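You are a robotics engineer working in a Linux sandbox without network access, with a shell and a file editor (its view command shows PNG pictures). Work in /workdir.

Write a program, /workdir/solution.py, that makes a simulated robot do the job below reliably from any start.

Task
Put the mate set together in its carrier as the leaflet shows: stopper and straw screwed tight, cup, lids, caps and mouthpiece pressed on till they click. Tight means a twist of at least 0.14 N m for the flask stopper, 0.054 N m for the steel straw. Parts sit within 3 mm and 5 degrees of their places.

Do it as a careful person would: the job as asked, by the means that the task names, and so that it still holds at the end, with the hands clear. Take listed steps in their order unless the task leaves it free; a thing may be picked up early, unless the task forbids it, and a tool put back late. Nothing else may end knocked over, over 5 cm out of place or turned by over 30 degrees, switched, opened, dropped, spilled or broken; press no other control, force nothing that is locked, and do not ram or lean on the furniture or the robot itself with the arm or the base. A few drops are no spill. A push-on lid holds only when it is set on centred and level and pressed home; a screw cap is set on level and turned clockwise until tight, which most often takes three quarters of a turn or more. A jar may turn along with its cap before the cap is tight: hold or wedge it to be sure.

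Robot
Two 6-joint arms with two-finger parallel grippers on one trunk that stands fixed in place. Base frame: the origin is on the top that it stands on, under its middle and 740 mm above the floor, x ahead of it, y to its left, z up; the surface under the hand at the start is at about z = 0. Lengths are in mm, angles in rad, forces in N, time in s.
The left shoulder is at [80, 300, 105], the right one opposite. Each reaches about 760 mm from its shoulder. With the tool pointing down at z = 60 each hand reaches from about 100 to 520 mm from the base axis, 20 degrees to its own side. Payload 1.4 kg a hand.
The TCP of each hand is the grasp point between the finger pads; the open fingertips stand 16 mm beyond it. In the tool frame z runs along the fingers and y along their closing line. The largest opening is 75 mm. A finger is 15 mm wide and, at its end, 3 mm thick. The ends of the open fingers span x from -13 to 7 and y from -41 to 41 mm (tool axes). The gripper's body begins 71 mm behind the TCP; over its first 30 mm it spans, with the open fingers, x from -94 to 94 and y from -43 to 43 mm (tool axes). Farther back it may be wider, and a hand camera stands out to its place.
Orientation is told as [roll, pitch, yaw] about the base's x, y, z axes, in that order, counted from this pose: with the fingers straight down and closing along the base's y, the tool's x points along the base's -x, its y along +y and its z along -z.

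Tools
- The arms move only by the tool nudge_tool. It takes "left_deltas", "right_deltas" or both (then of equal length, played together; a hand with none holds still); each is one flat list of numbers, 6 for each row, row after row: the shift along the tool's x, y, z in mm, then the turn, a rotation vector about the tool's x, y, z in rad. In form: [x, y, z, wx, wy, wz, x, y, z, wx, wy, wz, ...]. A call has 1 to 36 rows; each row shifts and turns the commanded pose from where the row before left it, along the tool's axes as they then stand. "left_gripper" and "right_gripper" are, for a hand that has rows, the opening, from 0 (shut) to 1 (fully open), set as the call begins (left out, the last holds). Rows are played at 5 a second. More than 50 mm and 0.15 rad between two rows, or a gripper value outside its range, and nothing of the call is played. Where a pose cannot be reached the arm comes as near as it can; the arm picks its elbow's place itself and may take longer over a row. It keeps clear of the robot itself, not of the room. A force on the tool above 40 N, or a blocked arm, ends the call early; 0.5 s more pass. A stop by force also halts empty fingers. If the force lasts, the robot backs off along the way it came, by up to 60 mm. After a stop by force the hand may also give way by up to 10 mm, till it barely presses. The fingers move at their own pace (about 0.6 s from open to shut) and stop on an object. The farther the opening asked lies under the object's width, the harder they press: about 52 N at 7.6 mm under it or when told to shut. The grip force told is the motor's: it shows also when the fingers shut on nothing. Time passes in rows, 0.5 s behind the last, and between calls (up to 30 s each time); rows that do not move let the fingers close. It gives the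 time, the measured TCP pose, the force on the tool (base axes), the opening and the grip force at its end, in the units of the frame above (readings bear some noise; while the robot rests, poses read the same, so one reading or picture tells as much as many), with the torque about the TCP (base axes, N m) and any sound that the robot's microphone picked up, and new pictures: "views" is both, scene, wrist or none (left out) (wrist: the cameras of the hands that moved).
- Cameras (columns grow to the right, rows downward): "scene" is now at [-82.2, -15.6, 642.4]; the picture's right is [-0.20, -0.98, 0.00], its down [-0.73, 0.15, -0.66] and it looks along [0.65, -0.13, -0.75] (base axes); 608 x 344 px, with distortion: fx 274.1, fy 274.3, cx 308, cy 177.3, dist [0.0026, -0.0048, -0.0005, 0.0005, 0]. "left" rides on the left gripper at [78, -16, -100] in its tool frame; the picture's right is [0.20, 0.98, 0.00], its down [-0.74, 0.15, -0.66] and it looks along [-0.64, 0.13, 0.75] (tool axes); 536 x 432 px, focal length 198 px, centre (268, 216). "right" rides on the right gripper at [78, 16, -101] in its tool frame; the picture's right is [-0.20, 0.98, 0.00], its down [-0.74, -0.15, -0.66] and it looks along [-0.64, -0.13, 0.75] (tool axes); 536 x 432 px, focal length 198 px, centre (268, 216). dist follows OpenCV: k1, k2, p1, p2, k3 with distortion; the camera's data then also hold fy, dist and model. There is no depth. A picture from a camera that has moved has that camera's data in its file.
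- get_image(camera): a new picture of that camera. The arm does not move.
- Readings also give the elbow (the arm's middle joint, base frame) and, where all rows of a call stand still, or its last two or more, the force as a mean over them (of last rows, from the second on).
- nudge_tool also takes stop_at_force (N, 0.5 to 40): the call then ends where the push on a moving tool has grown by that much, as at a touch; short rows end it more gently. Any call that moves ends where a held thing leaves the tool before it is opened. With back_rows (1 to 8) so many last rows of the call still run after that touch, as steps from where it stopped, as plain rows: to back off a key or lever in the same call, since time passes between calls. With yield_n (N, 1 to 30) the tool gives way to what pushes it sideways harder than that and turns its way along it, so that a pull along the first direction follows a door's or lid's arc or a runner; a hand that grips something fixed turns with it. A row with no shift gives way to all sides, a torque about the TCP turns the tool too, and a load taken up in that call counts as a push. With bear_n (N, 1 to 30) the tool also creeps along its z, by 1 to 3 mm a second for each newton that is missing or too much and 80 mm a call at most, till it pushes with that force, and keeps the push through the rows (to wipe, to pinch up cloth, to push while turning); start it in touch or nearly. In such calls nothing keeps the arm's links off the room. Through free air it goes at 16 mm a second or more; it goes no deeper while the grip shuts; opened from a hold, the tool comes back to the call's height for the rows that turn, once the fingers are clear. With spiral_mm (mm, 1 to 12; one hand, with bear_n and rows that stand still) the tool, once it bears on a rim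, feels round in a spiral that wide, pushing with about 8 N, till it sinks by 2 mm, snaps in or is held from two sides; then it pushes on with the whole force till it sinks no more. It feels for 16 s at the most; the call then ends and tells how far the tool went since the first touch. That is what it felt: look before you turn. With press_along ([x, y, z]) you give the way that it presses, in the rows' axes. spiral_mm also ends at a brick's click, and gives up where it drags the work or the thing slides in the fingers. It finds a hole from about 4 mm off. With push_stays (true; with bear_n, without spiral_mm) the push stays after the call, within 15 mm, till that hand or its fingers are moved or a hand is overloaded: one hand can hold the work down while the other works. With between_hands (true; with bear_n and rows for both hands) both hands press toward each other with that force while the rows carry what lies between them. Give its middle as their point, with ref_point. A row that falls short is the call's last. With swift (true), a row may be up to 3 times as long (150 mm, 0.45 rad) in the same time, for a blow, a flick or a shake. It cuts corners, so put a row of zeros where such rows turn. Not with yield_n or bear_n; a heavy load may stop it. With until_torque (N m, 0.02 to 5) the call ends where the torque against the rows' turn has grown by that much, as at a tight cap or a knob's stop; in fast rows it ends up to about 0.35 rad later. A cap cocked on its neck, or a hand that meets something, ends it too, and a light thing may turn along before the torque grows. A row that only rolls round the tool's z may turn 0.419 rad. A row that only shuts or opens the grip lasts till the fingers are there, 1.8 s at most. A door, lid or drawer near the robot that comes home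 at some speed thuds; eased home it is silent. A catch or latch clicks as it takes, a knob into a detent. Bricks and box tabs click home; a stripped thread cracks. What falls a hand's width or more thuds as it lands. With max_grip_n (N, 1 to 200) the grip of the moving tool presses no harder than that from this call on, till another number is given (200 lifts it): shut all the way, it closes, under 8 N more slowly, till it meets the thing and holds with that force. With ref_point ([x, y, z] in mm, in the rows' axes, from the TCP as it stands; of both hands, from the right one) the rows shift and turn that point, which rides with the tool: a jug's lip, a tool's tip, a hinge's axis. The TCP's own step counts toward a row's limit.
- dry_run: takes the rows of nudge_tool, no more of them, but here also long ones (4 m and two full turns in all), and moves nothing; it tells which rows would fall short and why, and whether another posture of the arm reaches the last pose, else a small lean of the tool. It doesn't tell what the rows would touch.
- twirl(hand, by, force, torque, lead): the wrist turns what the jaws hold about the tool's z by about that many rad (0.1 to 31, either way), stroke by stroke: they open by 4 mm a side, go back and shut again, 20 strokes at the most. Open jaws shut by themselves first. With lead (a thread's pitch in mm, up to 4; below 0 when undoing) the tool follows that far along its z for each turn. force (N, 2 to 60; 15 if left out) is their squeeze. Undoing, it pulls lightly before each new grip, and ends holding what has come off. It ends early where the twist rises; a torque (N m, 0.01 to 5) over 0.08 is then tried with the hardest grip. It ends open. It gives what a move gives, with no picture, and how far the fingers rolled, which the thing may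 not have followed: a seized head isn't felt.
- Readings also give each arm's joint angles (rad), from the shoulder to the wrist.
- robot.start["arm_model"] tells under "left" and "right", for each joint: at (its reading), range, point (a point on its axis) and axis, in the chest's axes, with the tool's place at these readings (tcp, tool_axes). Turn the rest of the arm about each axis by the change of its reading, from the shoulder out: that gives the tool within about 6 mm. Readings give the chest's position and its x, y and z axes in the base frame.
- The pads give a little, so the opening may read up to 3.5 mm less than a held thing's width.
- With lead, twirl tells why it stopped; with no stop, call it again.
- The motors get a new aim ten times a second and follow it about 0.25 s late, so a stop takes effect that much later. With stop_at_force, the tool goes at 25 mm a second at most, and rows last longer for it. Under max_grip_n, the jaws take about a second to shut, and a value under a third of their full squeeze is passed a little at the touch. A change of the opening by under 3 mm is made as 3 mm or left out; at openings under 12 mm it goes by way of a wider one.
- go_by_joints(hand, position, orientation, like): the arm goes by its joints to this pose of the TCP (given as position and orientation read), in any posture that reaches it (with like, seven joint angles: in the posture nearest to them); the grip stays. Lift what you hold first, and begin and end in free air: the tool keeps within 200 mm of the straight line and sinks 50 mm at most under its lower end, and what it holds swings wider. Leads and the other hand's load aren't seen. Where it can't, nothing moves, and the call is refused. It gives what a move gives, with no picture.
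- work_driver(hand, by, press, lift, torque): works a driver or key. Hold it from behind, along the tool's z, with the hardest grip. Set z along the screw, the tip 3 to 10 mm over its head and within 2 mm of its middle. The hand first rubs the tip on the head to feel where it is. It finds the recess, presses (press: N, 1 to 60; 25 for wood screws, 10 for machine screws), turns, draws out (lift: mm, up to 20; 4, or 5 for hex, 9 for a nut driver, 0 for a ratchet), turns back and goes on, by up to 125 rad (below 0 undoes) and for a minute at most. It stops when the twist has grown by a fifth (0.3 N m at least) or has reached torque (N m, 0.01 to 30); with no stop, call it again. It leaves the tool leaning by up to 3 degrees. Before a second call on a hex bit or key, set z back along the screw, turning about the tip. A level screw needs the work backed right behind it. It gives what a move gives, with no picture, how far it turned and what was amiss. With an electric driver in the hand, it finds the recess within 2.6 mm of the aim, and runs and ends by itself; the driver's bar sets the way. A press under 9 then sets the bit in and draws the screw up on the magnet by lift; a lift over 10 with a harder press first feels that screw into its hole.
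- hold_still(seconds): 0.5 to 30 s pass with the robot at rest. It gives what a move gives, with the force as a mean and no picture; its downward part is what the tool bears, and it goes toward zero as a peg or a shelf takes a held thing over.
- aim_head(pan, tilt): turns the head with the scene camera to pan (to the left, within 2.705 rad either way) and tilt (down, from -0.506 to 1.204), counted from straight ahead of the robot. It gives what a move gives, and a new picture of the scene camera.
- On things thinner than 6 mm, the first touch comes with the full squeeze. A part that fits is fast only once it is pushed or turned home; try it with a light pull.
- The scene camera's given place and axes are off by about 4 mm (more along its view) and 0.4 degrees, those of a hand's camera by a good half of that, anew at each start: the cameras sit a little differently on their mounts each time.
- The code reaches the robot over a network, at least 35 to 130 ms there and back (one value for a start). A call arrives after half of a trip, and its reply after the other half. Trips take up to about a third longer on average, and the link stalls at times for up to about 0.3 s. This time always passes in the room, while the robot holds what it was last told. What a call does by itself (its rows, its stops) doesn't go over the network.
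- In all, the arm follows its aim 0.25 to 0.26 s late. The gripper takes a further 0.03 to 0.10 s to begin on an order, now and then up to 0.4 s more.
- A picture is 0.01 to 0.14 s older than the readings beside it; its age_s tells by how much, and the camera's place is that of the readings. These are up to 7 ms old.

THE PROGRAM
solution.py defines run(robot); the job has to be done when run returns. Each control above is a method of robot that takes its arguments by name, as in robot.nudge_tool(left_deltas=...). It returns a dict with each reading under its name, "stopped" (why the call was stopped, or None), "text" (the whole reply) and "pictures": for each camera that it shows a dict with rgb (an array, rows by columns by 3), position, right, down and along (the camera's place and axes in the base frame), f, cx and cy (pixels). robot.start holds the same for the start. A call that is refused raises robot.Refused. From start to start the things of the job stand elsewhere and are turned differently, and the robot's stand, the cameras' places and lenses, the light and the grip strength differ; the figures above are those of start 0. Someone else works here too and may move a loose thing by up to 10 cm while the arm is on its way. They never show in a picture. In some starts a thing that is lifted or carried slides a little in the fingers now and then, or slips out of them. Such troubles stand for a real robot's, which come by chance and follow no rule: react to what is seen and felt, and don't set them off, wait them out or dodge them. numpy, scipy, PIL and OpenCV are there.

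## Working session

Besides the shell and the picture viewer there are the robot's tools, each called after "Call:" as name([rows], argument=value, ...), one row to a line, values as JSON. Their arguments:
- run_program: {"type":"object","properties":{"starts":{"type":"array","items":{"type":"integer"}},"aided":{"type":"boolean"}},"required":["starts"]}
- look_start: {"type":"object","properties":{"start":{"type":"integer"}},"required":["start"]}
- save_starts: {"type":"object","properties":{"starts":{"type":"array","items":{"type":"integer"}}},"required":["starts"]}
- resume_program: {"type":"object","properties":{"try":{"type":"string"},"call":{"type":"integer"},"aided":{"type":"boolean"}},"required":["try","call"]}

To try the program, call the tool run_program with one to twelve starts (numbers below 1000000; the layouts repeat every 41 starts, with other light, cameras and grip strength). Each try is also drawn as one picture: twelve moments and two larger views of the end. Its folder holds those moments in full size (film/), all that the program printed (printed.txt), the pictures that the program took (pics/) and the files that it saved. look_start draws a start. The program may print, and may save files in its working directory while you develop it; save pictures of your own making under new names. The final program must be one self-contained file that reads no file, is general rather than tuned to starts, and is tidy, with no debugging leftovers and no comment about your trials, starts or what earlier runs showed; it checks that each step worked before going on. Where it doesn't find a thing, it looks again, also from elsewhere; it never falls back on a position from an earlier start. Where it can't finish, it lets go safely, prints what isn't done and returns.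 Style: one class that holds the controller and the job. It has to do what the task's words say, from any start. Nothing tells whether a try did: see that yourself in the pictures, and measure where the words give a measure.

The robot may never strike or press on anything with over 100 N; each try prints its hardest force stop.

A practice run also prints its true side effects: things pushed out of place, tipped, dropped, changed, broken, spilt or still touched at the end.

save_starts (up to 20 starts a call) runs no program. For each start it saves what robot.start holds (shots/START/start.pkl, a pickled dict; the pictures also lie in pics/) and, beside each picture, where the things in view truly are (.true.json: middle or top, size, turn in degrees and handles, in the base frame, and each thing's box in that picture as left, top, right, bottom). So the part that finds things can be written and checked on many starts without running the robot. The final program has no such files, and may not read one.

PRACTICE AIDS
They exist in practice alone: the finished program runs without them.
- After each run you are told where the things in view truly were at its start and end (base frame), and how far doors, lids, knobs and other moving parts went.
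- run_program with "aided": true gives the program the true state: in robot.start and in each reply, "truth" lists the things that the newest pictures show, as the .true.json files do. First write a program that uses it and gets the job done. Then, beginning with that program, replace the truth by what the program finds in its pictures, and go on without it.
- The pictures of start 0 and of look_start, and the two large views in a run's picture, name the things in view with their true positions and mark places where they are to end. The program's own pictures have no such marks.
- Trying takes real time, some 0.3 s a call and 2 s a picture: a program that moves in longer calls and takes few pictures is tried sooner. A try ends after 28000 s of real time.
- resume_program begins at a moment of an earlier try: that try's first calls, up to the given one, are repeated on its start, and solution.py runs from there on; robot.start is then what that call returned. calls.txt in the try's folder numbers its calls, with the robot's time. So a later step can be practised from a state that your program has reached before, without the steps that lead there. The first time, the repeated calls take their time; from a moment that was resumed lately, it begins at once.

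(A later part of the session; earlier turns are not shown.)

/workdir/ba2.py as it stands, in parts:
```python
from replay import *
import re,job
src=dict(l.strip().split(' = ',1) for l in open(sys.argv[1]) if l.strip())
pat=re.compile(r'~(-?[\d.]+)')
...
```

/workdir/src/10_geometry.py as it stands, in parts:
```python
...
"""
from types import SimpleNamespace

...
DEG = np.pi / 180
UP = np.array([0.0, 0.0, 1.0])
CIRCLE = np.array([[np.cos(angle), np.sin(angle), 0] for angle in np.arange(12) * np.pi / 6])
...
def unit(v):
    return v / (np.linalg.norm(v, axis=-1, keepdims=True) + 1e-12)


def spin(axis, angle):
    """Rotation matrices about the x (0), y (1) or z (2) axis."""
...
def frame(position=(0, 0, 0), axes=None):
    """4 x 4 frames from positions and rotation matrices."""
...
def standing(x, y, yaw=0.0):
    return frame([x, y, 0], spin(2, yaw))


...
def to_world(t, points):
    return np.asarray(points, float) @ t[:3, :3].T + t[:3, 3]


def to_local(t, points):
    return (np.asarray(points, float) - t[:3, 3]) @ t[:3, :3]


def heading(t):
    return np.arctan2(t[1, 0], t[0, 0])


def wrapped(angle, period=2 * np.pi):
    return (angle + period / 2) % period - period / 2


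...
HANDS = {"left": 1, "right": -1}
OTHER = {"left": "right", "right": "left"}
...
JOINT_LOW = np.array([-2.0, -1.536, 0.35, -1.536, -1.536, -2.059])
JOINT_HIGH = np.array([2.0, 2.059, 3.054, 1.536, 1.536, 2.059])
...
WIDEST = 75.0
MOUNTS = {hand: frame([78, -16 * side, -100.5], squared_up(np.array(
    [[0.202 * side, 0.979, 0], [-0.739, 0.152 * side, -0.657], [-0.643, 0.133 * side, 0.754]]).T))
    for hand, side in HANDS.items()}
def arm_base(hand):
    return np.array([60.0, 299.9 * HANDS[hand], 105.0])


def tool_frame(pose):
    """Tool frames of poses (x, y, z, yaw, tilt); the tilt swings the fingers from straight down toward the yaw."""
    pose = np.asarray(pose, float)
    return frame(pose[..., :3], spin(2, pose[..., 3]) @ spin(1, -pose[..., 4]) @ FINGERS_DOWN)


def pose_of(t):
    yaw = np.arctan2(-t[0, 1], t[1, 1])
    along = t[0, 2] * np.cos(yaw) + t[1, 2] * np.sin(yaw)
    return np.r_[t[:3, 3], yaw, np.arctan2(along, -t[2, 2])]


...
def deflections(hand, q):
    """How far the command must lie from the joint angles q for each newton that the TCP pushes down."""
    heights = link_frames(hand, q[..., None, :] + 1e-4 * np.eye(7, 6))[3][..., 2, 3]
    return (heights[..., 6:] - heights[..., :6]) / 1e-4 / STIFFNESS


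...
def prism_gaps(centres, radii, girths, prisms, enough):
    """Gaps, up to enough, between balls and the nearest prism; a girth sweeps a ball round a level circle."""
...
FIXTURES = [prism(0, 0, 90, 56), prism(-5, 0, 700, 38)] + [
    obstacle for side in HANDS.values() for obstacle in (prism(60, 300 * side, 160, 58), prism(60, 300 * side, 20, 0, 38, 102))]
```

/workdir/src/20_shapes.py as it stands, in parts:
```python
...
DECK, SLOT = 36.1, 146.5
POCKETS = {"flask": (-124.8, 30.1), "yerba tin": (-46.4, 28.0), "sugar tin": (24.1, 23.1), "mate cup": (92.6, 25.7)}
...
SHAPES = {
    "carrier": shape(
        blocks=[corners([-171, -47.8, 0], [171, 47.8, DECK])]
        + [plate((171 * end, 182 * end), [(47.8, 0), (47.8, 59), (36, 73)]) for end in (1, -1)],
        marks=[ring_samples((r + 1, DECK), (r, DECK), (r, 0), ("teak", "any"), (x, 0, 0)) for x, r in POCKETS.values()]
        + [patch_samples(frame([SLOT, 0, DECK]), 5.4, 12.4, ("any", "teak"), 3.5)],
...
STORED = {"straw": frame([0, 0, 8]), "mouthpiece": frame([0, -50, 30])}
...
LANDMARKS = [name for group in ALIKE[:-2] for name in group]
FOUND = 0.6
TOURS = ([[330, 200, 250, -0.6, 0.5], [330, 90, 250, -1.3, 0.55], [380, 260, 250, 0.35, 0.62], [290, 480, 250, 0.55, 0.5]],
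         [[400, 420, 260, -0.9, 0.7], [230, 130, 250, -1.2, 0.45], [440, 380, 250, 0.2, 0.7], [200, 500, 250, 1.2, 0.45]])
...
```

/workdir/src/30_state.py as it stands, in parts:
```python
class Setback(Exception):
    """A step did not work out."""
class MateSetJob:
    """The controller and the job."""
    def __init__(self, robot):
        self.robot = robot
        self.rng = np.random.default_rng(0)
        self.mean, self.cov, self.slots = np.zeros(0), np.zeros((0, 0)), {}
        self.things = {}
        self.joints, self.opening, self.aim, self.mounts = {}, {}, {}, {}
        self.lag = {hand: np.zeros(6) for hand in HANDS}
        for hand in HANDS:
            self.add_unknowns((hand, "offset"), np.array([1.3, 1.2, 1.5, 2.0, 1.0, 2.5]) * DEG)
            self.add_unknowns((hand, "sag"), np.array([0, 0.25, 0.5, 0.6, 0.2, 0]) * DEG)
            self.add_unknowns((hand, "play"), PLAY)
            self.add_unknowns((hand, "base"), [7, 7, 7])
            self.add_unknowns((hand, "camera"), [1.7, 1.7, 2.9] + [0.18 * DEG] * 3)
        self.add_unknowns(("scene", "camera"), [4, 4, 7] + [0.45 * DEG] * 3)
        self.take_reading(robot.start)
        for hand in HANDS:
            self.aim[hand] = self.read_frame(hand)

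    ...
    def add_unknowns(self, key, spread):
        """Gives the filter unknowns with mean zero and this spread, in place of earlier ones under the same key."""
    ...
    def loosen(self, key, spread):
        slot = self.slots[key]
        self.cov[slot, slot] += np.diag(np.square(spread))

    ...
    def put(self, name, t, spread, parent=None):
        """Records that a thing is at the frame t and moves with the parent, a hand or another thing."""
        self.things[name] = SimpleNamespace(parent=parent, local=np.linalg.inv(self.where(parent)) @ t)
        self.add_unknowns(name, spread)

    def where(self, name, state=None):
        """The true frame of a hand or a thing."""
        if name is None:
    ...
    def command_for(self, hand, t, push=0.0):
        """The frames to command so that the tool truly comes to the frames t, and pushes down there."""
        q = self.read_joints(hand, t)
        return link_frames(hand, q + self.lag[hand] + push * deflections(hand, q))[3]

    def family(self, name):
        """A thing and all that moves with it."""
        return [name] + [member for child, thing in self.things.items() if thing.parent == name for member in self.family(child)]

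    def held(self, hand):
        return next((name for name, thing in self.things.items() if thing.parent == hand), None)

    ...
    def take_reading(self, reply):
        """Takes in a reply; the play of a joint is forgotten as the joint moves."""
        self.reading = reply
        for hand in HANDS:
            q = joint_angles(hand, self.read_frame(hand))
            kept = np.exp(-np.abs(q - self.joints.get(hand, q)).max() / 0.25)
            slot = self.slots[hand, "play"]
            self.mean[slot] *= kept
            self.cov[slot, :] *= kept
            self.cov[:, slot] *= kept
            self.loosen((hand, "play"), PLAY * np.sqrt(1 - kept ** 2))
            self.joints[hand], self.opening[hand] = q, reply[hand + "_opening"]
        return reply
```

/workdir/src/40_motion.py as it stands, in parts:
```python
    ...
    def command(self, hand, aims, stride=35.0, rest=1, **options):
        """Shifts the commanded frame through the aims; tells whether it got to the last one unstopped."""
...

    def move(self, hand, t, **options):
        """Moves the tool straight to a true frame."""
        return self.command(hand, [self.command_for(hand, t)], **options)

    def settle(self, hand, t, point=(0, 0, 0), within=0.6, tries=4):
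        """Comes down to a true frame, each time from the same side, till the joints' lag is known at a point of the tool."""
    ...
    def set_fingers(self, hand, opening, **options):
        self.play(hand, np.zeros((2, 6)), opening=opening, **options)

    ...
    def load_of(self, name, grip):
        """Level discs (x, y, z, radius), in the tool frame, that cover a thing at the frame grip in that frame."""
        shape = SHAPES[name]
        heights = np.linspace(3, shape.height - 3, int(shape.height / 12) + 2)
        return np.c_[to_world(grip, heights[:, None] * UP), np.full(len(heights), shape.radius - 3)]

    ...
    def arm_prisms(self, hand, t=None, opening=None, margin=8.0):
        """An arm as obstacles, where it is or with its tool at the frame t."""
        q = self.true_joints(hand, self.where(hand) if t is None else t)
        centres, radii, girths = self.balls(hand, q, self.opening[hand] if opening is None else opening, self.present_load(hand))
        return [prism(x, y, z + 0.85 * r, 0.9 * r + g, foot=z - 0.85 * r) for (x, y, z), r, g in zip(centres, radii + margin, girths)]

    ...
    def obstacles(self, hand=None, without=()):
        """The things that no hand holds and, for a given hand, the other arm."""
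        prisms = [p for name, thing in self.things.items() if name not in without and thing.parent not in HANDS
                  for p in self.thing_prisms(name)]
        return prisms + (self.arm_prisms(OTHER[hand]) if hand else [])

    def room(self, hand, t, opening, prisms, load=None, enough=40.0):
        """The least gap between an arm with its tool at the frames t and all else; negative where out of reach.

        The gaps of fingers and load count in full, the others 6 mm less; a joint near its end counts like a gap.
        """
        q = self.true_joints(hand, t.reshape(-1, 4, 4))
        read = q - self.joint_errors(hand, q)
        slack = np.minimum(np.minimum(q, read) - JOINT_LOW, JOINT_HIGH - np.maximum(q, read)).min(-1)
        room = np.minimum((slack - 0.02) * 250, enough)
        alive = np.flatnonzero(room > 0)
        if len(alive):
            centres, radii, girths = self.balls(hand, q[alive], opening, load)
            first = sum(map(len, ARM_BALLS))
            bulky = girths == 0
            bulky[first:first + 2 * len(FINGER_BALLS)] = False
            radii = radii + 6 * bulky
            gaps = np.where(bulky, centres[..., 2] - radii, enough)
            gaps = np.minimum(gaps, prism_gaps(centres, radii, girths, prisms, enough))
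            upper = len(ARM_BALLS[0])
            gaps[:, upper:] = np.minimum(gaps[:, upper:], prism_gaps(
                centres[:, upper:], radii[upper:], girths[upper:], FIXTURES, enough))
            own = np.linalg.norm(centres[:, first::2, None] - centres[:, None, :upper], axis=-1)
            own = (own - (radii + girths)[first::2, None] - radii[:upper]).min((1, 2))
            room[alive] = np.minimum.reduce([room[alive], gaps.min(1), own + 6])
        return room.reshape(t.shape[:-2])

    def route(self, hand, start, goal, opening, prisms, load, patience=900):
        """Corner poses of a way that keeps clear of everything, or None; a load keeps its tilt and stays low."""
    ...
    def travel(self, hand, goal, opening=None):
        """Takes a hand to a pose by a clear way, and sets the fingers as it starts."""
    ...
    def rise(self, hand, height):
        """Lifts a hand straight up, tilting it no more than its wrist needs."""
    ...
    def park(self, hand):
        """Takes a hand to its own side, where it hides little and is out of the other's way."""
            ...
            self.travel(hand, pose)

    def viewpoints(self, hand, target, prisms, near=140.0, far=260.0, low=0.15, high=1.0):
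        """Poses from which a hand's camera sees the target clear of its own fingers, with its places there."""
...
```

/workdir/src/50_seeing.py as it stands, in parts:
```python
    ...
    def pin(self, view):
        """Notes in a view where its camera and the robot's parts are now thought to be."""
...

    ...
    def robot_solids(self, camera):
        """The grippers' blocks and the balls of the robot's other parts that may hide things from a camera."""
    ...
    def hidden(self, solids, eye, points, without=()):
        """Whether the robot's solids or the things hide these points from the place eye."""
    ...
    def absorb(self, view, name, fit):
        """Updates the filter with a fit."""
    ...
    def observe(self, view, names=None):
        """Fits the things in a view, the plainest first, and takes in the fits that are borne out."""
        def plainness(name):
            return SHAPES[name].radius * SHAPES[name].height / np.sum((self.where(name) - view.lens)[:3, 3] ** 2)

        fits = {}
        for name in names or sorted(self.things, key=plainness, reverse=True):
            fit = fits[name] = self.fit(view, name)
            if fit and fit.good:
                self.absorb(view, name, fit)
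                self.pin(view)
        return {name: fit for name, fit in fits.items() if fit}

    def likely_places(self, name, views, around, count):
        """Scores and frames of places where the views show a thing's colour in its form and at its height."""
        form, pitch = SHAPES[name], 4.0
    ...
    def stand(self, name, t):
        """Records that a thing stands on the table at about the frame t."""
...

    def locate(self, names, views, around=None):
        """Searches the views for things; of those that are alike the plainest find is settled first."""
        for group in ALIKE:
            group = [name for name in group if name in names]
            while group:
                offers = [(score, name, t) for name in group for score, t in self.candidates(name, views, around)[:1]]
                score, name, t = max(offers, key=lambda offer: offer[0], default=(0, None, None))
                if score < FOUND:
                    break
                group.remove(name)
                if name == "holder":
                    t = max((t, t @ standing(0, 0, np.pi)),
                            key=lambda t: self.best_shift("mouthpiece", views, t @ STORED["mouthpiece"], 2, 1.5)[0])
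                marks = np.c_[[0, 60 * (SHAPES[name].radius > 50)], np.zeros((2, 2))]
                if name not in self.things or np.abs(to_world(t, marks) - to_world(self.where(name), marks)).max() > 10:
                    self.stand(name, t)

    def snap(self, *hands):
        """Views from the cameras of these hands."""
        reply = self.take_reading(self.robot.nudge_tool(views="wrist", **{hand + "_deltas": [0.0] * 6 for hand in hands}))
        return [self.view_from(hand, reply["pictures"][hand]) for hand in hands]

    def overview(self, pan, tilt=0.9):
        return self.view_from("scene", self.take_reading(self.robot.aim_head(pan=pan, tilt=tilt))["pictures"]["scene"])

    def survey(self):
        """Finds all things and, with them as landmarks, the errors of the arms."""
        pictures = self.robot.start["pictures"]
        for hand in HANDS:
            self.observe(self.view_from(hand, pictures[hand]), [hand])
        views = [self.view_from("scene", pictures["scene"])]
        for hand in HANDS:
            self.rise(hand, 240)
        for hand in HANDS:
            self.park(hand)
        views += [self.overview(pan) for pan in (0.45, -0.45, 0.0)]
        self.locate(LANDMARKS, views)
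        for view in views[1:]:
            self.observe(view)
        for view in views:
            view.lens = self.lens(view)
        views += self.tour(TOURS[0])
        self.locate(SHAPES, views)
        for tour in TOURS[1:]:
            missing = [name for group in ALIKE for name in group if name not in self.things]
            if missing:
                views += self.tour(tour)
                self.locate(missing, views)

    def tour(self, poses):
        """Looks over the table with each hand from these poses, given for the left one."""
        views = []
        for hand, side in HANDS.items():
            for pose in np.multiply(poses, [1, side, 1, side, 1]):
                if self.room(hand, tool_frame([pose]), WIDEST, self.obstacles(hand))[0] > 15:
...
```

```bash
cd /workdir; cat > src/22_parts.py <<'E'


def part(base, height, depth, grip, squeeze, tilt, fit="loose", rest=0.0, twist=0.0, pitch=0.0, x=0.0):
    """A part sits on its base at the height, after entering by the depth; unfastened, it rests higher.

    It is gripped at (height, width), best with the hand at this tilt.  A screwed one is tight at the twist.
    """
    return SimpleNamespace(base=base, seat=frame([x, 0, height]), depth=depth, grip=grip, squeeze=squeeze, tilt=tilt, fit=fit,
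                           rest=rest, twist=twist, pitch=pitch)


def pocketed(x, grip, squeeze, tilt):
    return part("carrier", FLOOR, DECK - FLOOR, grip, squeeze, tilt, x=x)


FLOOR = 14.0
PARTS = {
    "sugar tin": pocketed(POCKETS["sugar tin"][0], (68, 44), 25, 0.3),
    "yerba tin": pocketed(POCKETS["yerba tin"][0], (85, 54), 25, 0.35),
    "flask": pocketed(POCKETS["flask"][0], (135, 57.6), 60, 0.6),
    "filter": pocketed(SLOT, (54, 13.9), 25, 0.3),
    "mate cup": pocketed(POCKETS["mate cup"][0], (66, 56.5), 25, 0.3),
    "straw": part("filter", 44.2, 7.4, (82, 14.4), 35, 0.1, "screw", 3.4, 0.054, 1.1),
    "stopper": part("flask", 171.7, 13, (31.5, 37.4), 28, 0.5, "screw", 8.8, 0.14, 3.0),
    "yellow lid": part("sugar tin", 71.4, 6.2, (23.5, 44), 40, 0.2, "push", 1.0),
    "green lid": part("yerba tin", 93.3, 6.2, (23.5, 53.8), 40, 0.2, "push", 1.0),
    "steel cup": part("flask", 155.8, 46.5, (42, 58), 40, 0.5, "push", 1.0),
    "mouthpiece": part("straw", 114.8, 12.7, (18.5, 13.5), 35, 0.4, "push", 1.0),
    "yellow cap": part("yellow lid", 28.1, 12.1, (18.5, 22), 35, 0.2, "push", 1.0),
    "green cap": part("green lid", 28.1, 12.1, (18.5, 26.7), 35, 0.2, "push", 1.0)}
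STEPS = (("sugar tin", "yerba tin", "flask"), ("filter", "mate cup"), ("straw", "stopper"), ("yellow lid", "green lid"),
         ("steel cup",), ("mouthpiece", "yellow cap", "green cap"))
TILTS, SWINGS = np.arange(0, 1.35, 0.1), np.arange(-1.8, 1.81, 0.2)
FIRMEST = 32.0
E
cat > src/55_plans.py <<'E'

    # --------------------------------------------------------------------------------------------- choosing the grips

    def grasp_poses(self, hand, name, t):
        """Poses, by tilt and by yaw, with the TCP on the axis of a part at the frame t."""
        outward = np.arctan2(*(t[:3, 3] - arm_base(hand))[1::-1])
        point = to_world(t, [0, 0, PARTS[name].grip[0]])
        return np.array([[[*point, outward + yaw, tilt] for yaw in SWINGS] for tilt in TILTS])

    def spread_for(self, name):
        """The opening with which the fingers come to a part and leave it."""
        return min(PARTS[name].grip[1] + 16, WIDEST)

    def lift_of(self, name):
        """How far a part is lifted when it is picked: out of its holder, and till the open fingers clear its top."""
        return max(SHAPES[name].height - PARTS[name].grip[0] + 30, 35)

    def grasp_merits(self, hand, name, t, seated=False):
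        """Grasp poses and their merits: the room that they leave, there and lifted, and the ease of the wrist."""
        poses, part = self.grasp_poses(hand, name, t), PARTS[name]
        prisms = np.array(self.obstacles(without=[name, part.base if seated else name]))
        prisms[prisms[:, 8] < t[2, 3] + 2, 8] -= 7
        lift, push = max(self.lift_of(name), seated * (part.depth + 25)), FIRMEST * (seated and part.fit == "push")
        room = np.minimum(self.room(hand, tool_frame(poses), self.spread_for(name), prisms, enough=14, push=push),
                          self.room(hand, tool_frame(poses + [0, 0, lift, 0, 0]), self.spread_for(name), prisms, enough=14))
        ease = -4 * np.abs(poses[..., 4] - part.tilt) - 1.2 * np.abs(SWINGS - 0.7 * (seated and part.fit == "screw"))
        return poses, np.where(room > 3, room + ease, -99)

    def legs(self, hand, name, start, spot=None):
        """The ways in which a hand can take a part from the frame start to its seat or to a spot, the best first."""
        part, seated = PARTS[name], spot is None
        picks, first = self.grasp_merits(hand, name, start)
        if first.max() < -50:
            return []
        end = self.where(part.base) @ part.seat if seated else spot
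        places, second = self.grasp_merits(hand, name, end, seated)
        merits = first[:, :, None] + second[:, None, :] + 2 * np.minimum(first[:, :, None], second[:, None, :])
        if name == "filter" and seated:
            turn = places[:, None, :, 3] - picks[:, :, None, 3] - heading(end) + heading(start)
            merits[np.abs(wrapped(turn, np.pi)) > 0.11] = -999
        legs = []
        for tilt, table in enumerate(merits):
            a, b = np.unravel_index(np.argmax(table), table.shape)
            if table[a, b] > -50:
                goal = part if seated else SimpleNamespace(base=None, seat=spot, depth=0.0, rest=0.0)
                legs.append(SimpleNamespace(merit=table[a, b] / 4, hand=hand, pick=picks[tilt, a], place=places[tilt, b], goal=goal))
        return sorted(legs, key=lambda leg: -leg.merit)

    def passable(self, name, leg):
        """Whether there is a clear way for a leg's load."""
        height, width = PARTS[name].grip
        load = self.load_of(name, np.linalg.inv(tool_frame(leg.pick)) @ frame(leg.pick[:3] - height * UP))
        start, goal = leg.pick + [0, 0, self.lift_of(name), 0, 0], leg.place + [0, 0, leg.goal.depth + 14, 0, 0]
        return self.route(leg.hand, start, goal, width, self.obstacles(without=[name]), load, 200) is not None

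    def free_spots(self, name):
        """Frames of some roomy places on the table for a part, apart from each other."""
        spots = np.array([[x, y, 5] for x in range(140, 520, 30) for y in range(-360, 361, 30)], float)
        gaps = prism_gaps(spots, SHAPES[name].radius, 0, self.obstacles(without=[name]) + FIXTURES, 70)
        order = np.argsort(0.1 * np.linalg.norm(spots - [300, 0, 0], axis=1) - gaps)
        chosen = []
        for spot in spots[order][gaps[order] > 20]:
            if len(chosen) < 12 and all(np.linalg.norm(spot - other) > 55 for other in chosen):
                chosen.append(spot)
        return [standing(*spot[:2], yaw) for spot in chosen for yaw in np.arange(0, np.pi, 0.8 if name == "filter" else 4)]

    def plan(self, name):
        """The next leg of a part's way to its seat: straight there, or to a free spot from which it gets there."""
        start = self.where(name)
        direct = sorted((leg for hand in HANDS for leg in self.legs(hand, name, start)), key=lambda leg: -leg.merit)
        direct = next((leg for leg in direct[:6] if self.passable(name, leg)), None)
        if direct and (direct.merit > 5 or name in STORED):
            return direct
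        relays = []
        for spot in self.free_spots(name) if name != "straw" else []:
            onward = max((leg.merit for hand in HANDS for leg in self.legs(hand, name, spot)), default=-99)
            relays += [(min(leg.merit, onward) + 0.1 * (leg.merit + onward), leg) for hand in HANDS if onward > -50
                       for leg in self.legs(hand, name, start, spot)[:2]]
        for merit, leg in sorted(relays, key=lambda pair: -pair[0])[:12]:
            if (not direct or merit > direct.merit + 5) and self.passable(name, leg):
                return leg
        if not direct:
            raise Setback(f"no way to bring the {name} to its place")
        return direct

    def sweep(self, hand, name, prisms):
        """The best stroke by which a hand can turn a part on its seat; its turn is zero if there is none."""
        poses = self.grasp_poses(hand, name, self.where(name))
        room = np.minimum(*(self.room(hand, tool_frame(poses + [0, 0, z, 0, 0]), PARTS[name].grip[1] + 12, prisms, enough=10, push=push)
                            for z, push in ((-PARTS[name].rest, 10), (20, 0))))
        best = SimpleNamespace(merit=-99, hand=hand, start=None, turn=0, hold=None)
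        for row, flags in zip(poses, room > 3):
            run = 0
            for pose, flag, swing in zip(row, flags, SWINGS):
                run = (run + 1) * flag
                turn = (min(run, 11) - 1) * 0.2
                merit = min(turn, 1.6) + 0.2 * turn - 1.5 * abs(pose[4] - PARTS[name].tilt) - 0.1 * abs(swing - turn / 2)
                if run > 2 and merit > best.merit:
                    best.merit, best.start, best.turn = merit, pose, turn
        return best

    def held_sweeps(self, hand, name):
        """Strokes by which a hand can turn a part while the other one holds the part's base from the side."""
        base, holder = PARTS[name].base, OTHER[hand]
        t, prisms = self.where(base), self.obstacles(without=self.family(base))
        outward = np.arctan2(*(t[:3, 3] - arm_base(holder))[1::-1])
        poses = np.array([[*to_world(t, [0, 0, height]), outward + yaw, tilt]
                          for height in (95, 115, 135) for tilt in np.arange(0.9, 1.75, 0.15) for yaw in SWINGS])
        room = np.min([self.room(holder, tool_frame(poses) @ frame(-back * UP), WIDEST, prisms, enough=12) for back in (0, 25, 55)], 0)
        sweeps = []
        for k in self.rng.permutation(np.flatnonzero(room > 4))[:50]:
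            sweep = self.sweep(hand, name, prisms + self.arm_prisms(holder, tool_frame(poses[k]), WIDEST))
            sweep.hold, sweep.merit = poses[k], sweep.merit + 3 + room[k] / 20
            sweeps.append(sweep)
        return sweeps
E
cat > src/60_handling.py <<'E'

    # ------------------------------------------------------------------------------------------------------ handling

    def look(self, *hands):
        """Updates the estimate from the hands' cameras; gives, for each thing, the best support that it found."""
        self.views, support = self.snap(*hands), {}
        for view in self.views:
            for name, fit in self.observe(view).items():
                support[name] = max(support.get(name, 0), fit.support)
        return support

    def grasp_frame(self, name, pose):
        """The tool frame, at the yaw and tilt of the pose, that grips a part."""
        return tool_frame(np.r_[to_world(self.where(name), [0, 0, PARTS[name].grip[0]]), pose[3:]])

    def reach(self, hand, name, pose):
        """Brings the open fingers down round a part."""
        self.park(OTHER[hand])
        self.travel(hand, pose + [0, 0, self.lift_of(name), 0, 0], self.spread_for(name))
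        clear = frame((SHAPES[name].height - PARTS[name].grip[0] + 21) * UP)
        for _ in range(2):
            if self.look(hand).get(name, 0) < SEEN:
                self.missed.add(name)
                raise Setback(f"the {name} is not where it was")
            if self.recheck(self.views):
                raise Setback("a thing was moved")
            self.settle(hand, clear @ self.grasp_frame(name, pose), within=1.0, tries=2)
        if not self.move(hand, self.grasp_frame(name, pose), stride=8):
            raise Setback(f"the {hand} hand was stopped at the {name}")

    def grips(self, hand, name):
        return -6 < self.opening[hand] - PARTS[name].grip[1] < 2.5

    def pick(self, name, leg):
        """Grips a part and lifts it."""
        hand = leg.hand
        self.reach(hand, name, leg.pick)
        self.look(hand)
        self.set_fingers(hand, 0, max_grip_n=PARTS[name].squeeze)
        if not self.grips(hand, name):
            self.missed.add(name)
            raise Setback(f"the fingers missed the {name}")
        parent, t = self.things[name].parent, self.where(name)
        back = SimpleNamespace(base=parent, seat=np.linalg.inv(self.where(parent)) @ t, depth=22.0 * (name == "straw"), rest=0.0)
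        self.way_back = SimpleNamespace(hand=hand, place=leg.pick, goal=back)
        t[:3, 3] -= self.where(hand)[:3, 1] * to_local(self.where(hand), to_world(t, [0, 0, PARTS[name].grip[0]]))[1]
        self.put(name, t, [1, 1, 1.5, 0.025, 0.025, 0.05 * (name == "filter")], hand)
        self.move(hand, frame(self.lift_of(name) * UP) @ self.where(hand), stride=12)
        self.check_load(name, [hand])

    def check_load(self, name, cameras):
        """Makes sure that the first of these hands still has a part, and sees how the part lies in the fingers."""
        for slack in (1, 3, 6):
            if not self.grips(cameras[0], name):
                raise Setback(f"the {name} slipped out of the fingers")
            self.loosen(name, slack * np.array([0.8, 0.8, 1.5, 0.03, 0.03, 0.03 * (name == "filter")]))
            if self.look(*cameras).get(name, 0) > 0.45:
                break

    def seat_of(self, goal, height=0.0):
        return self.where(goal.base) @ goal.seat @ frame(height * UP)

    def offset(self, name, goal):
        """A part's place in the frame of a seat, and its lean."""
        t = np.linalg.inv(self.seat_of(goal)) @ self.where(name)
        return t[:3, 3], np.arccos(min(t[2, 2], 1))

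    def carrying_frame(self, name, leg, height):
        """The tool frame, at about the leg's yaw, that holds the part at this height over the leg's goal."""
        t, grip = self.seat_of(leg.goal, height), np.linalg.inv(self.where(name)) @ self.where(leg.hand)
        turn = wrapped(leg.place[3] - pose_of(t @ grip)[3])
        return t @ standing(0, 0, np.pi * round(turn / np.pi) if name == "filter" else turn) @ grip

    def watch(self, name, leg):
        """Brings the free hand's camera to see the mouth of a seat from the side; tells whether it can."""
        hand, target = OTHER[leg.hand], self.seat_of(leg.goal, leg.goal.depth)[:3, 3]
        prisms = (self.obstacles() + self.arm_prisms(leg.hand, margin=30)
                  + self.arm_prisms(leg.hand, self.carrying_frame(name, leg, 0), WIDEST, 30))
        poses, lenses = self.viewpoints(hand, target, prisms, 130, 330, 0.2, 0.8)
        across = unit((self.where(leg.hand) @ MOUNTS[leg.hand])[:3, 3] - target)
        merits = -np.linalg.norm(lenses - target, axis=1) / 120 - np.abs(unit(lenses - target) @ across) ** 2
        solids = self.robot_solids(hand)
        marks = np.r_[target + (SHAPES[name].radius + 2) * CIRCLE, target + [[0, 0, 15], [0, 0, 30]]]
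        best = np.argsort(-merits)[:25]
        shown = [1 - self.hidden(solids, lenses[k], marks, [name]).mean() for k in best]
        for k in best[np.argsort(-merits[best] - 3 * np.array(shown))][:3]:
            if self.route(hand, pose_of(self.where(hand)), poses[k], WIDEST, self.obstacles(hand), None, 100) is not None:
                self.travel(hand, poses[k], WIDEST)
                return True
        return False

    def line_up(self, name, leg, cameras):
        """Brings the held part to just above its goal, centred and level."""
        hand, depth = leg.hand, leg.goal.depth
        self.check_load(name, cameras)
        for gap in (6, 4, 4, 4):
            foot = to_local(self.where(hand), self.where(name)[:3, 3])
            self.settle(hand, self.carrying_frame(name, leg, depth + gap), foot, 0.45 if depth else 2)
            self.loosen(name, [0.3, 0.3, 0.3, 0.006, 0.006, 0])
            self.look(*cameras)
            place, lean = self.offset(name, leg.goal)
            if np.linalg.norm(place[:2]) < (0.6 if depth else 3) and lean < 1.2 * DEG:
                break

    def deliver(self, name, leg):
        """Carries the held part to its goal and lowers it till it rests there; gives the cameras that see it."""
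        hand, goal, cameras = leg.hand, leg.goal, [leg.hand]
        self.travel(hand, pose_of(self.carrying_frame(name, leg, goal.depth + 14)))
        for attempt in range(4):
            if goal.depth and self.watch(name, leg):
                cameras = [hand, OTHER[hand]]
            if goal.base in PARTS:
                self.loosen(goal.base, [0.5, 0.5, 0.3, 0.008, 0.008, 0])
            self.line_up(name, leg, cameras)
            above = goal.depth
            while above > goal.rest or not goal.depth:
                below = max(above - 9, goal.rest)
                self.move(hand, self.carrying_frame(name, leg, below), push=1.5, stride=4)
                if not self.grips(hand, name):
                    raise Setback(f"the {name} slipped out of the fingers")
                if self.offset(name, goal)[0][2] > below + max((above - below) / 2, 2):
                    break
                above = below
                if above <= goal.rest:
                    return cameras
            self.move(hand, self.carrying_frame(name, leg, goal.depth + 12), stride=8)
        raise Setback(f"the {name} does not go into its place")

    def let_go(self, hand, name, base):
        """Opens the fingers round a part, which from then on moves with the base, and draws the hand up."""
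        self.lag[hand] = np.zeros(6)
        t = self.where(hand)
        self.move(hand, t)
        self.put(name, self.where(name), [0.8, 0.8, 1.5, 0.02, 0.02, 0.05 * (name == "filter")], base)
        self.set_fingers(hand, self.spread_for(name))
        self.move(hand, frame(self.lift_of(name) * UP) @ t, stride=15)

    def set_down(self, name, leg):
        """Stands the held part at a goal where it stays loose."""
        cameras = self.deliver(name, leg)
        self.move(leg.hand, self.carrying_frame(name, leg, 0), push=3)
        self.let_go(leg.hand, name, leg.goal.base)
        self.look(*cameras)

    def press(self, name, leg):
        """Presses the held part home, harder and harder till it clicks."""
        hand = leg.hand
        self.sounds.clear()
        for attempt in range(3):
            cameras = self.deliver(name, leg)
            t = self.carrying_frame(name, leg, 0)
            for push in np.linspace(4, FIRMEST, 8):
                if "snap" not in self.sounds and not self.move(hand, t, push=push, stride=6):
                    break
            self.move(hand, t, stride=8)
            if "snap" in self.sounds:
                self.let_go(hand, name, leg.goal.base)
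                self.look(*cameras)
                return
            self.move(hand, self.carrying_frame(name, leg, leg.goal.depth + 14), stride=8)
        raise Setback(f"the {name} does not click")

    def stroke(self, hand, axis, start, turn, push, **options):
        """Turns the tool clockwise from the frame start about the z axis of a frame, pushing down; gives its last frame."""
        share = np.linspace(0, 1, int(abs(turn) / 0.11) + 3)[1:]
        aims = axis @ frame(np.zeros((len(share), 3)), spin(2, -turn * share)) @ np.linalg.inv(axis) @ start
        if not self.command(hand, self.command_for(hand, aims, push), **options):
            raise Setback(f"the {hand} hand was stopped in a turn")
        return aims[-1]

    def start_thread(self, name, leg):
        """Sets the held part into its thread and turns it as far as the hand can."""
        hand = leg.hand
        cameras = self.deliver(name, leg)
        axis, start = self.seat_of(leg.goal), self.carrying_frame(name, leg, leg.goal.rest)
        turns = np.arange(1, 13) * 0.1
        arc = axis @ frame(np.zeros((len(turns), 3)), spin(2, -turns)) @ np.linalg.inv(axis) @ start
        prisms = self.obstacles(hand, without=[leg.goal.base])
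        free = np.minimum(*(self.room(hand, frame(z * UP) @ arc, self.spread_for(name), prisms) for z in (0, self.lift_of(name)))) > 3
        turn = 0.1 * np.cumprod(free).sum()
        if turn:
            self.move(hand, self.stroke(hand, axis, start, turn, 3))
        self.let_go(hand, name, leg.goal.base)
        self.look(*cameras)

    def hold(self, hand, name, pose):
        """Grips a thing from the side, at the height, yaw and tilt of the pose."""
        self.travel(hand, pose_of(tool_frame(pose) @ frame(-55 * UP)), WIDEST)
        self.look(hand)
        t = self.where(name)
        t = tool_frame(np.r_[to_world(t, [0, 0, pose[2] - t[2, 3]]), pose[3:]])
        self.settle(hand, t @ frame(-50 * UP), within=1.0, tries=2)
        self.move(hand, t, stride=10)
        self.set_fingers(hand, 0, max_grip_n=45)
        return t

    def screw(self, name):
        """Turns a part that stands in its thread till it is tight, the flask held by the other hand where that can reach."""
        part, prisms = PARTS[name], self.obstacles(without=[name, PARTS[name].base])
        sweeps = [self.sweep(hand, name, prisms) for hand in HANDS]
        sweeps += [sweep for hand in HANDS if part.base == "flask" for sweep in self.held_sweeps(hand, name)]
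        sweep = max(sweeps, key=lambda sweep: sweep.merit)
        if not sweep.turn:
            raise Setback(f"no room to turn the {name}")
        hand = sweep.hand
        self.reach(hand, name, sweep.start)
        holding = None if sweep.hold is None else self.hold(OTHER[hand], part.base, sweep.hold)
        try:
            self.tighten(name, sweep, wedged=part.base == "flask" and holding is None)
        finally:
            if holding is not None:
                self.set_fingers(OTHER[hand], WIDEST)
                self.move(OTHER[hand], holding @ frame(-55 * UP), stride=12)
        self.move(hand, frame(self.lift_of(name) * UP) @ self.where(hand), stride=15)
        self.loosen(part.base, [0.5, 0.5, 0.3, 0.008, 0.008, 0])
        self.look(hand)

    def tighten(self, name, sweep, wedged):
        """Turns a part stroke by stroke till the twist has twice been well over what it must be.

        A wedged base is pressed onto its floor, so that it does not turn along before the part is tight.
        """
        part, hand, twists = PARTS[name], sweep.hand, []
        axis = self.seat_of(part)
        end = self.stroke(hand, axis, self.grasp_frame(name, sweep.start), sweep.turn, 0, rest=4, opening=part.grip[1] + 10)
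        idle = self.reading[hand + "_wrist_torque"][2]
        for count in range(int(35 / sweep.turn)):
            self.stroke(hand, axis, end, -sweep.turn, 0)
            if count % 3 == 2:
                self.loosen(name, [0, 0, 1, 0, 0, 0])
                self.look(hand)
            axis, left = self.seat_of(part), self.offset(name, part)[0][2]
            start = tool_frame(np.r_[to_world(axis, [0, 0, left + part.grip[0]]), sweep.start[3:]])
            self.move(hand, start, opening=0, max_grip_n=part.squeeze, rest=5)
            if not self.grips(hand, name):
                raise Setback(f"the fingers missed the {name}")
            end = self.stroke(hand, axis, start, sweep.turn, 3 + wedged * (21 if left < 2 else 5), rest=4)
            twists.append((self.reading[hand + "_wrist_torque"][2] - idle) * (left < 2))
            self.move(hand, end, stride=10)
            self.set_fingers(hand, part.grip[1] + 10)
            self.things[name].local[2, 3] -= np.clip(left, 0, part.pitch * sweep.turn / (2 * np.pi))
            if len(twists) > 1 and min(twists[-2:]) > 1.4 * part.twist:
                return
        if np.mean(twists[-4:]) < part.twist:
            raise Setback(f"the {name} does not get tight")
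E
cat > src/80_job.py <<'E'

    # ------------------------------------------------------------------------------------------------------- the job

    def assemble(self, name):
        """Brings a part to its seat, makes it fast and checks that it sits there."""
        part = PARTS[name]
        for _ in range(4):
            if name in self.things and self.things[name].parent == part.base and name not in self.missed:
                break
            self.find(name)
            leg = self.plan(name)
            self.pick(name, leg)
            {"loose": self.set_down, "push": self.press, "screw": self.start_thread}[part.fit if leg.goal is part else "loose"](name, leg)
        if part.fit == "screw":
            self.screw(name)
        place, lean = self.offset(name, part)
        if name in self.missed or np.linalg.norm(place) > 2.8 or lean > 4 * DEG:
            raise Setback(f"the {name} does not sit in its place")

    def recover(self):
        """Empties the hands safely and takes them up."""
        for hand in HANDS:
            name = self.held(hand)
            if name and self.grips(hand, name):
                self.set_down(name, self.way_back)
            elif name:
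                self.put(name, standing(*self.where(name)[:2, 3]), [8, 8, 0.05, 0, 0, 0])
                self.missed.add(name)
            if self.opening[hand] < WIDEST - 5 and self.reading[hand + "_gripper_force"] > 3:
                self.set_fingers(hand, min(self.opening[hand] + 16, WIDEST))
            self.rise(hand, min(self.where(hand)[2, 3] + 50, 250))

    def run(self):
        """Does the steps in their order; a part that fails is tried again after the others of its step."""
        left, reason = list(PARTS), None
        self.survey()
        for step in STEPS:
            for name in [name for _ in range(2) for name in step for _ in range(3)]:
                if name in left:
                    try:
                        self.assemble(name)
                        left.remove(name)
                    except Setback as setback:
                        reason = setback
                        self.recover()
            if set(step) & set(left):
                break
        for hand in HANDS:
            self.park(hand)
        print(f"Not done: {', '.join(left)} ({reason})." if left else "The mate set is put together.")


def run(robot):
    MateSetJob(robot).run()
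E
python - <<'E'
p='src/30_state.py';s=open(p).read()
s=s.replace('''        self.things = {}
''','''        self.things, self.missed, self.sounds, self.views, self.way_back = {}, set(), set(), [], None
''')
s=s.replace('''        self.add_unknowns(name, spread)

    def where''','''        self.add_unknowns(name, spread)
        self.missed.discard(name)

    def where''')
s=s.replace('''        self.reading = reply
''','''        self.reading = reply
        self.sounds.update(re.findall("[a-z]+", reply.get("heard") or ""))
''')
open(p,'w').write(s)
p='src/10_geometry.py';s=open(p).read()
s=s.replace("from types import","import re\nfrom types import")
open(p,'w').write(s)
p='src/20_shapes.py';s=open(p).read()
s=s.replace("FOUND = 0.6\n","FOUND, SEEN, GONE = 0.6, 0.3, 0.22\n")
open(p,'w').write(s)
p='src/40_motion.py';s=open(p).read()
s=s.replace('''    def move(self, hand, t, **options):
        """Moves the tool straight to a true frame."""
        return self.command(hand, [self.command_for(hand, t)], **options)''','''    def move(self, hand, t, push=0.0, **options):
        """Moves the tool straight to a true frame, where it is to push down so hard."""
        return self.command(hand, [self.command_for(hand, t, push)], **options)''')
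s=s.replace("load=None, enough=40.0):","load=None, enough=40.0, push=0.0):")
s=s.replace('''        slack = np.minimum(np.minimum(q, read) - JOINT_LOW, JOINT_HIGH - np.maximum(q, read)).min(-1)
''','''        angles = np.array([q, read, read + push * deflections(hand, read) if push else read])
        slack = np.minimum(angles - JOINT_LOW, JOINT_HIGH - angles).min((0, 2))
''')
open(p,'w').write(s)
p='src/50_seeing.py';s=open(p).read()
s=s.replace('''                self.absorb(view, name, fit)
                self.pin(view)
''','''                self.absorb(view, name, fit)
                self.pin(view)
                self.missed.discard(name)
            elif fit and fit.count >= 25 and fit.support < GONE and (view.camera in HANDS or name in LANDMARKS):
                self.missed.add(name)
''')
s=s.replace('''        """Searches the views for things; of those that are alike the plainest find is settled first."""
''','''        """Searches the views for things, of those that are alike the plainest first; gives those that it newly placed."""
        placed = []
''')
s=s.replace('''                if name not in self.things or np.abs(to_world(t, marks) - to_world(self.where(name), marks)).max() > 10:
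                    self.stand(name, t)
''','''                if name not in self.things or np.abs(to_world(t, marks) - to_world(self.where(name), marks)).max() > 10:
                    self.stand(name, t)
                    placed.append(name)
                self.missed.discard(name)
        return placed

    def recheck(self, views):
        """Searches for the loose things that were missed, near where they stood; tells whether one was moved."""
        moved = []
        for name in sorted(name for name in self.missed if self.things[name].parent is None):
            spot = self.where(name)[:2, 3]
            found = self.locate([name], views + [self.overview(bearing_of(spot))], np.r_[spot, 130])
            for view in views * len(found):
                self.observe(view, found)
            moved += found
        return bool(moved)

    def find(self, name):
        """Checks from the head that things stand as they did; a part that does not is looked for till it is found."""
        loose = "holder" if name in STORED and name in self.things and self.things[name].parent == "holder" else name
        if loose in self.things:
            self.observe(self.overview(0.6 * bearing_of(self.where(loose)[:2, 3])))
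            if name in self.missed:
                self.missed.add(loose)
            self.recheck([])
            if loose not in self.missed:
                return
        for hand in HANDS:
            self.park(hand)
        views = [self.overview(pan) for pan in (0.45, -0.45)]
        if loose in self.things:
            spot = self.where(loose)[:3, 3] * [1, 1, 0]
            for hand in sorted(HANDS, key=lambda hand: -HANDS[hand] * spot[1]):
                for _ in range(2):
                    poses, _ = self.viewpoints(hand, spot, self.obstacles(hand), 220, 380, 0.6, 1.2)
                    for pose in poses[poses[:, 2] > 200][:1]:
                        self.travel(hand, pose, WIDEST)
                        views += self.snap(hand)
                        self.observe(views[-1])
                self.park(hand)
                self.locate([loose], views, np.r_[spot[:2], 160])
                if loose not in self.missed:
                    return
        for tour in TOURS:
            views += self.tour(tour)
            self.locate([loose], views)
            if loose in self.things and loose not in self.missed:
                return
        raise Setback(f"the {loose} is not to be found")
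''')
open(p,'w').write(s)
p='src/10_geometry.py';s=open(p).read()
s=s.replace('''def wrapped(''','''def bearing_of(place):
    return float(np.arctan2(place[1], place[0]))


def wrapped(''')
open(p,'w').write(s)
E
python build.py; python -c "import job"; cat replay.py | head -30; cat lay.py
```

```text
import pickle,sys
from devjob import *
from mont import mont
def draw(view,fits,scale=2):
    im=cv2.resize(view.image.clip(0,255).astype(np.uint8),None,fx=scale,fy=scale,interpolation=cv2.INTER_CUBIC)
    for f in fits:
        for p,a in zip(f.trace.at,f.agreeing): cv2.circle(im,tuple(np.round(((p+.5)*scale-.5)*16).astype(int)),20,(0,255,255) if a>.5 else (255,0,255),-1,cv2.LINE_AA,4)
    return im[::-1,::-1] if view.camera!='scene' else im
def job_for(D,start,sd=.3):
    class Rb: start=D['start'];Refused=Exception
    J=MateSetJob(Rb)
    T=truth_frames(json.load(open(f'/workdir/shots/{start}/pics/000_scene.true.json'))['things'])
    for n,t in T.items(): J.put(n,t,[sd,sd,.05,0,0,.3*DEG*(len(SHAPES[n].blocks)>0)] if n not in('straw','mouthpiece') else [1,1,.5,.02,.02,0])
    return J,T
def see(J,v,names=None,verbose=True):
    fits={}
    for n in names or sorted(J.things,key=lambda n:-SHAPES[n].radius*SHAPES[n].height/np.linalg.norm(J.where(n)[:3,3]-J.lens(v)[:3,3])**2):
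        if n=='leaflet' and not names: continue
        f=J.fit(v,n)
        if f is None: continue
        fits[n]=f
        if f.support>.5 and f.surprise<5: J.absorb(v,n,f)
    if verbose: print(' '.join('%s:%d/%.2f/%.1f'%(n[:8],f.count,f.support,f.surprise) for n,f in fits.items()))
    return fits
if __name__=='__main__':
    D=pickle.load(open('runs/006_start0/log.pkl','rb'));J,T=job_for(D,0);ims=[];t0=time.time()
    for k,e in enumerate([e for e in D['log'] if e['tag']=='cal'][::6]):
        h=e['hand'];J.take_reading(e['r']);v=J.view_from(h,e['r']['pictures'][h])
        F=see(J,v);ims.append(draw(v,F.values()))
    print(time.time()-t0)
from devjob import *
def all_truth(s):
    T={}
    for c in ('scene','left','right'): T.update(truth_frames(json.load(open(f'/workdir/shots/{s}/pics/000_{c}.true.json'))['things']))
    return T
if __name__=='__main__':
  for s in range(41):
    T=all_truth(s);c=T['carrier'];o=[]
    for x in(-124.8,146.5):
        p=to_world(c,[x,0,0]);o.append('(%4.0f %4.0f) L%3.0f R%3.0f'%(*p[:2],*[np.linalg.norm((p-arm_base(h))[:2]) for h in HANDS]))
    p=T['holder'][:3,3] if 'holder' in T else np.zeros(3)
    print(s,'flask',o[0],'slot',o[1],'holder (%4.0f %4.0f) L%3.0f R%3.0f'%(*p[:2],*[np.linalg.norm((p-arm_base(h))[:2]) for h in HANDS]),16-len(T))
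  print('min..max tilt for r,z');R=np.arange(100,800,50);print('    ',' '.join('%9d'%r for r in R))
  for z in(20,60,100,140,170,200,230,260,300):
    o=[]
    for r in R:
        tl=np.arange(-.6,1.6,.02);P=np.tile([60+r,299.9,z,0,0.],(len(tl),1));P[:,4]=tl;q=joint_angles('left',tool_frame(P));ok=(np.minimum(q-JOINT_LOW,JOINT_HIGH-q).min(1)>.06)
        o.append('%4.1f,%4.1f'%(tl[ok][0],tl[ok][-1]) if ok.any() else '    -    ')
    print('%4d'%z,' '.join(o))
```

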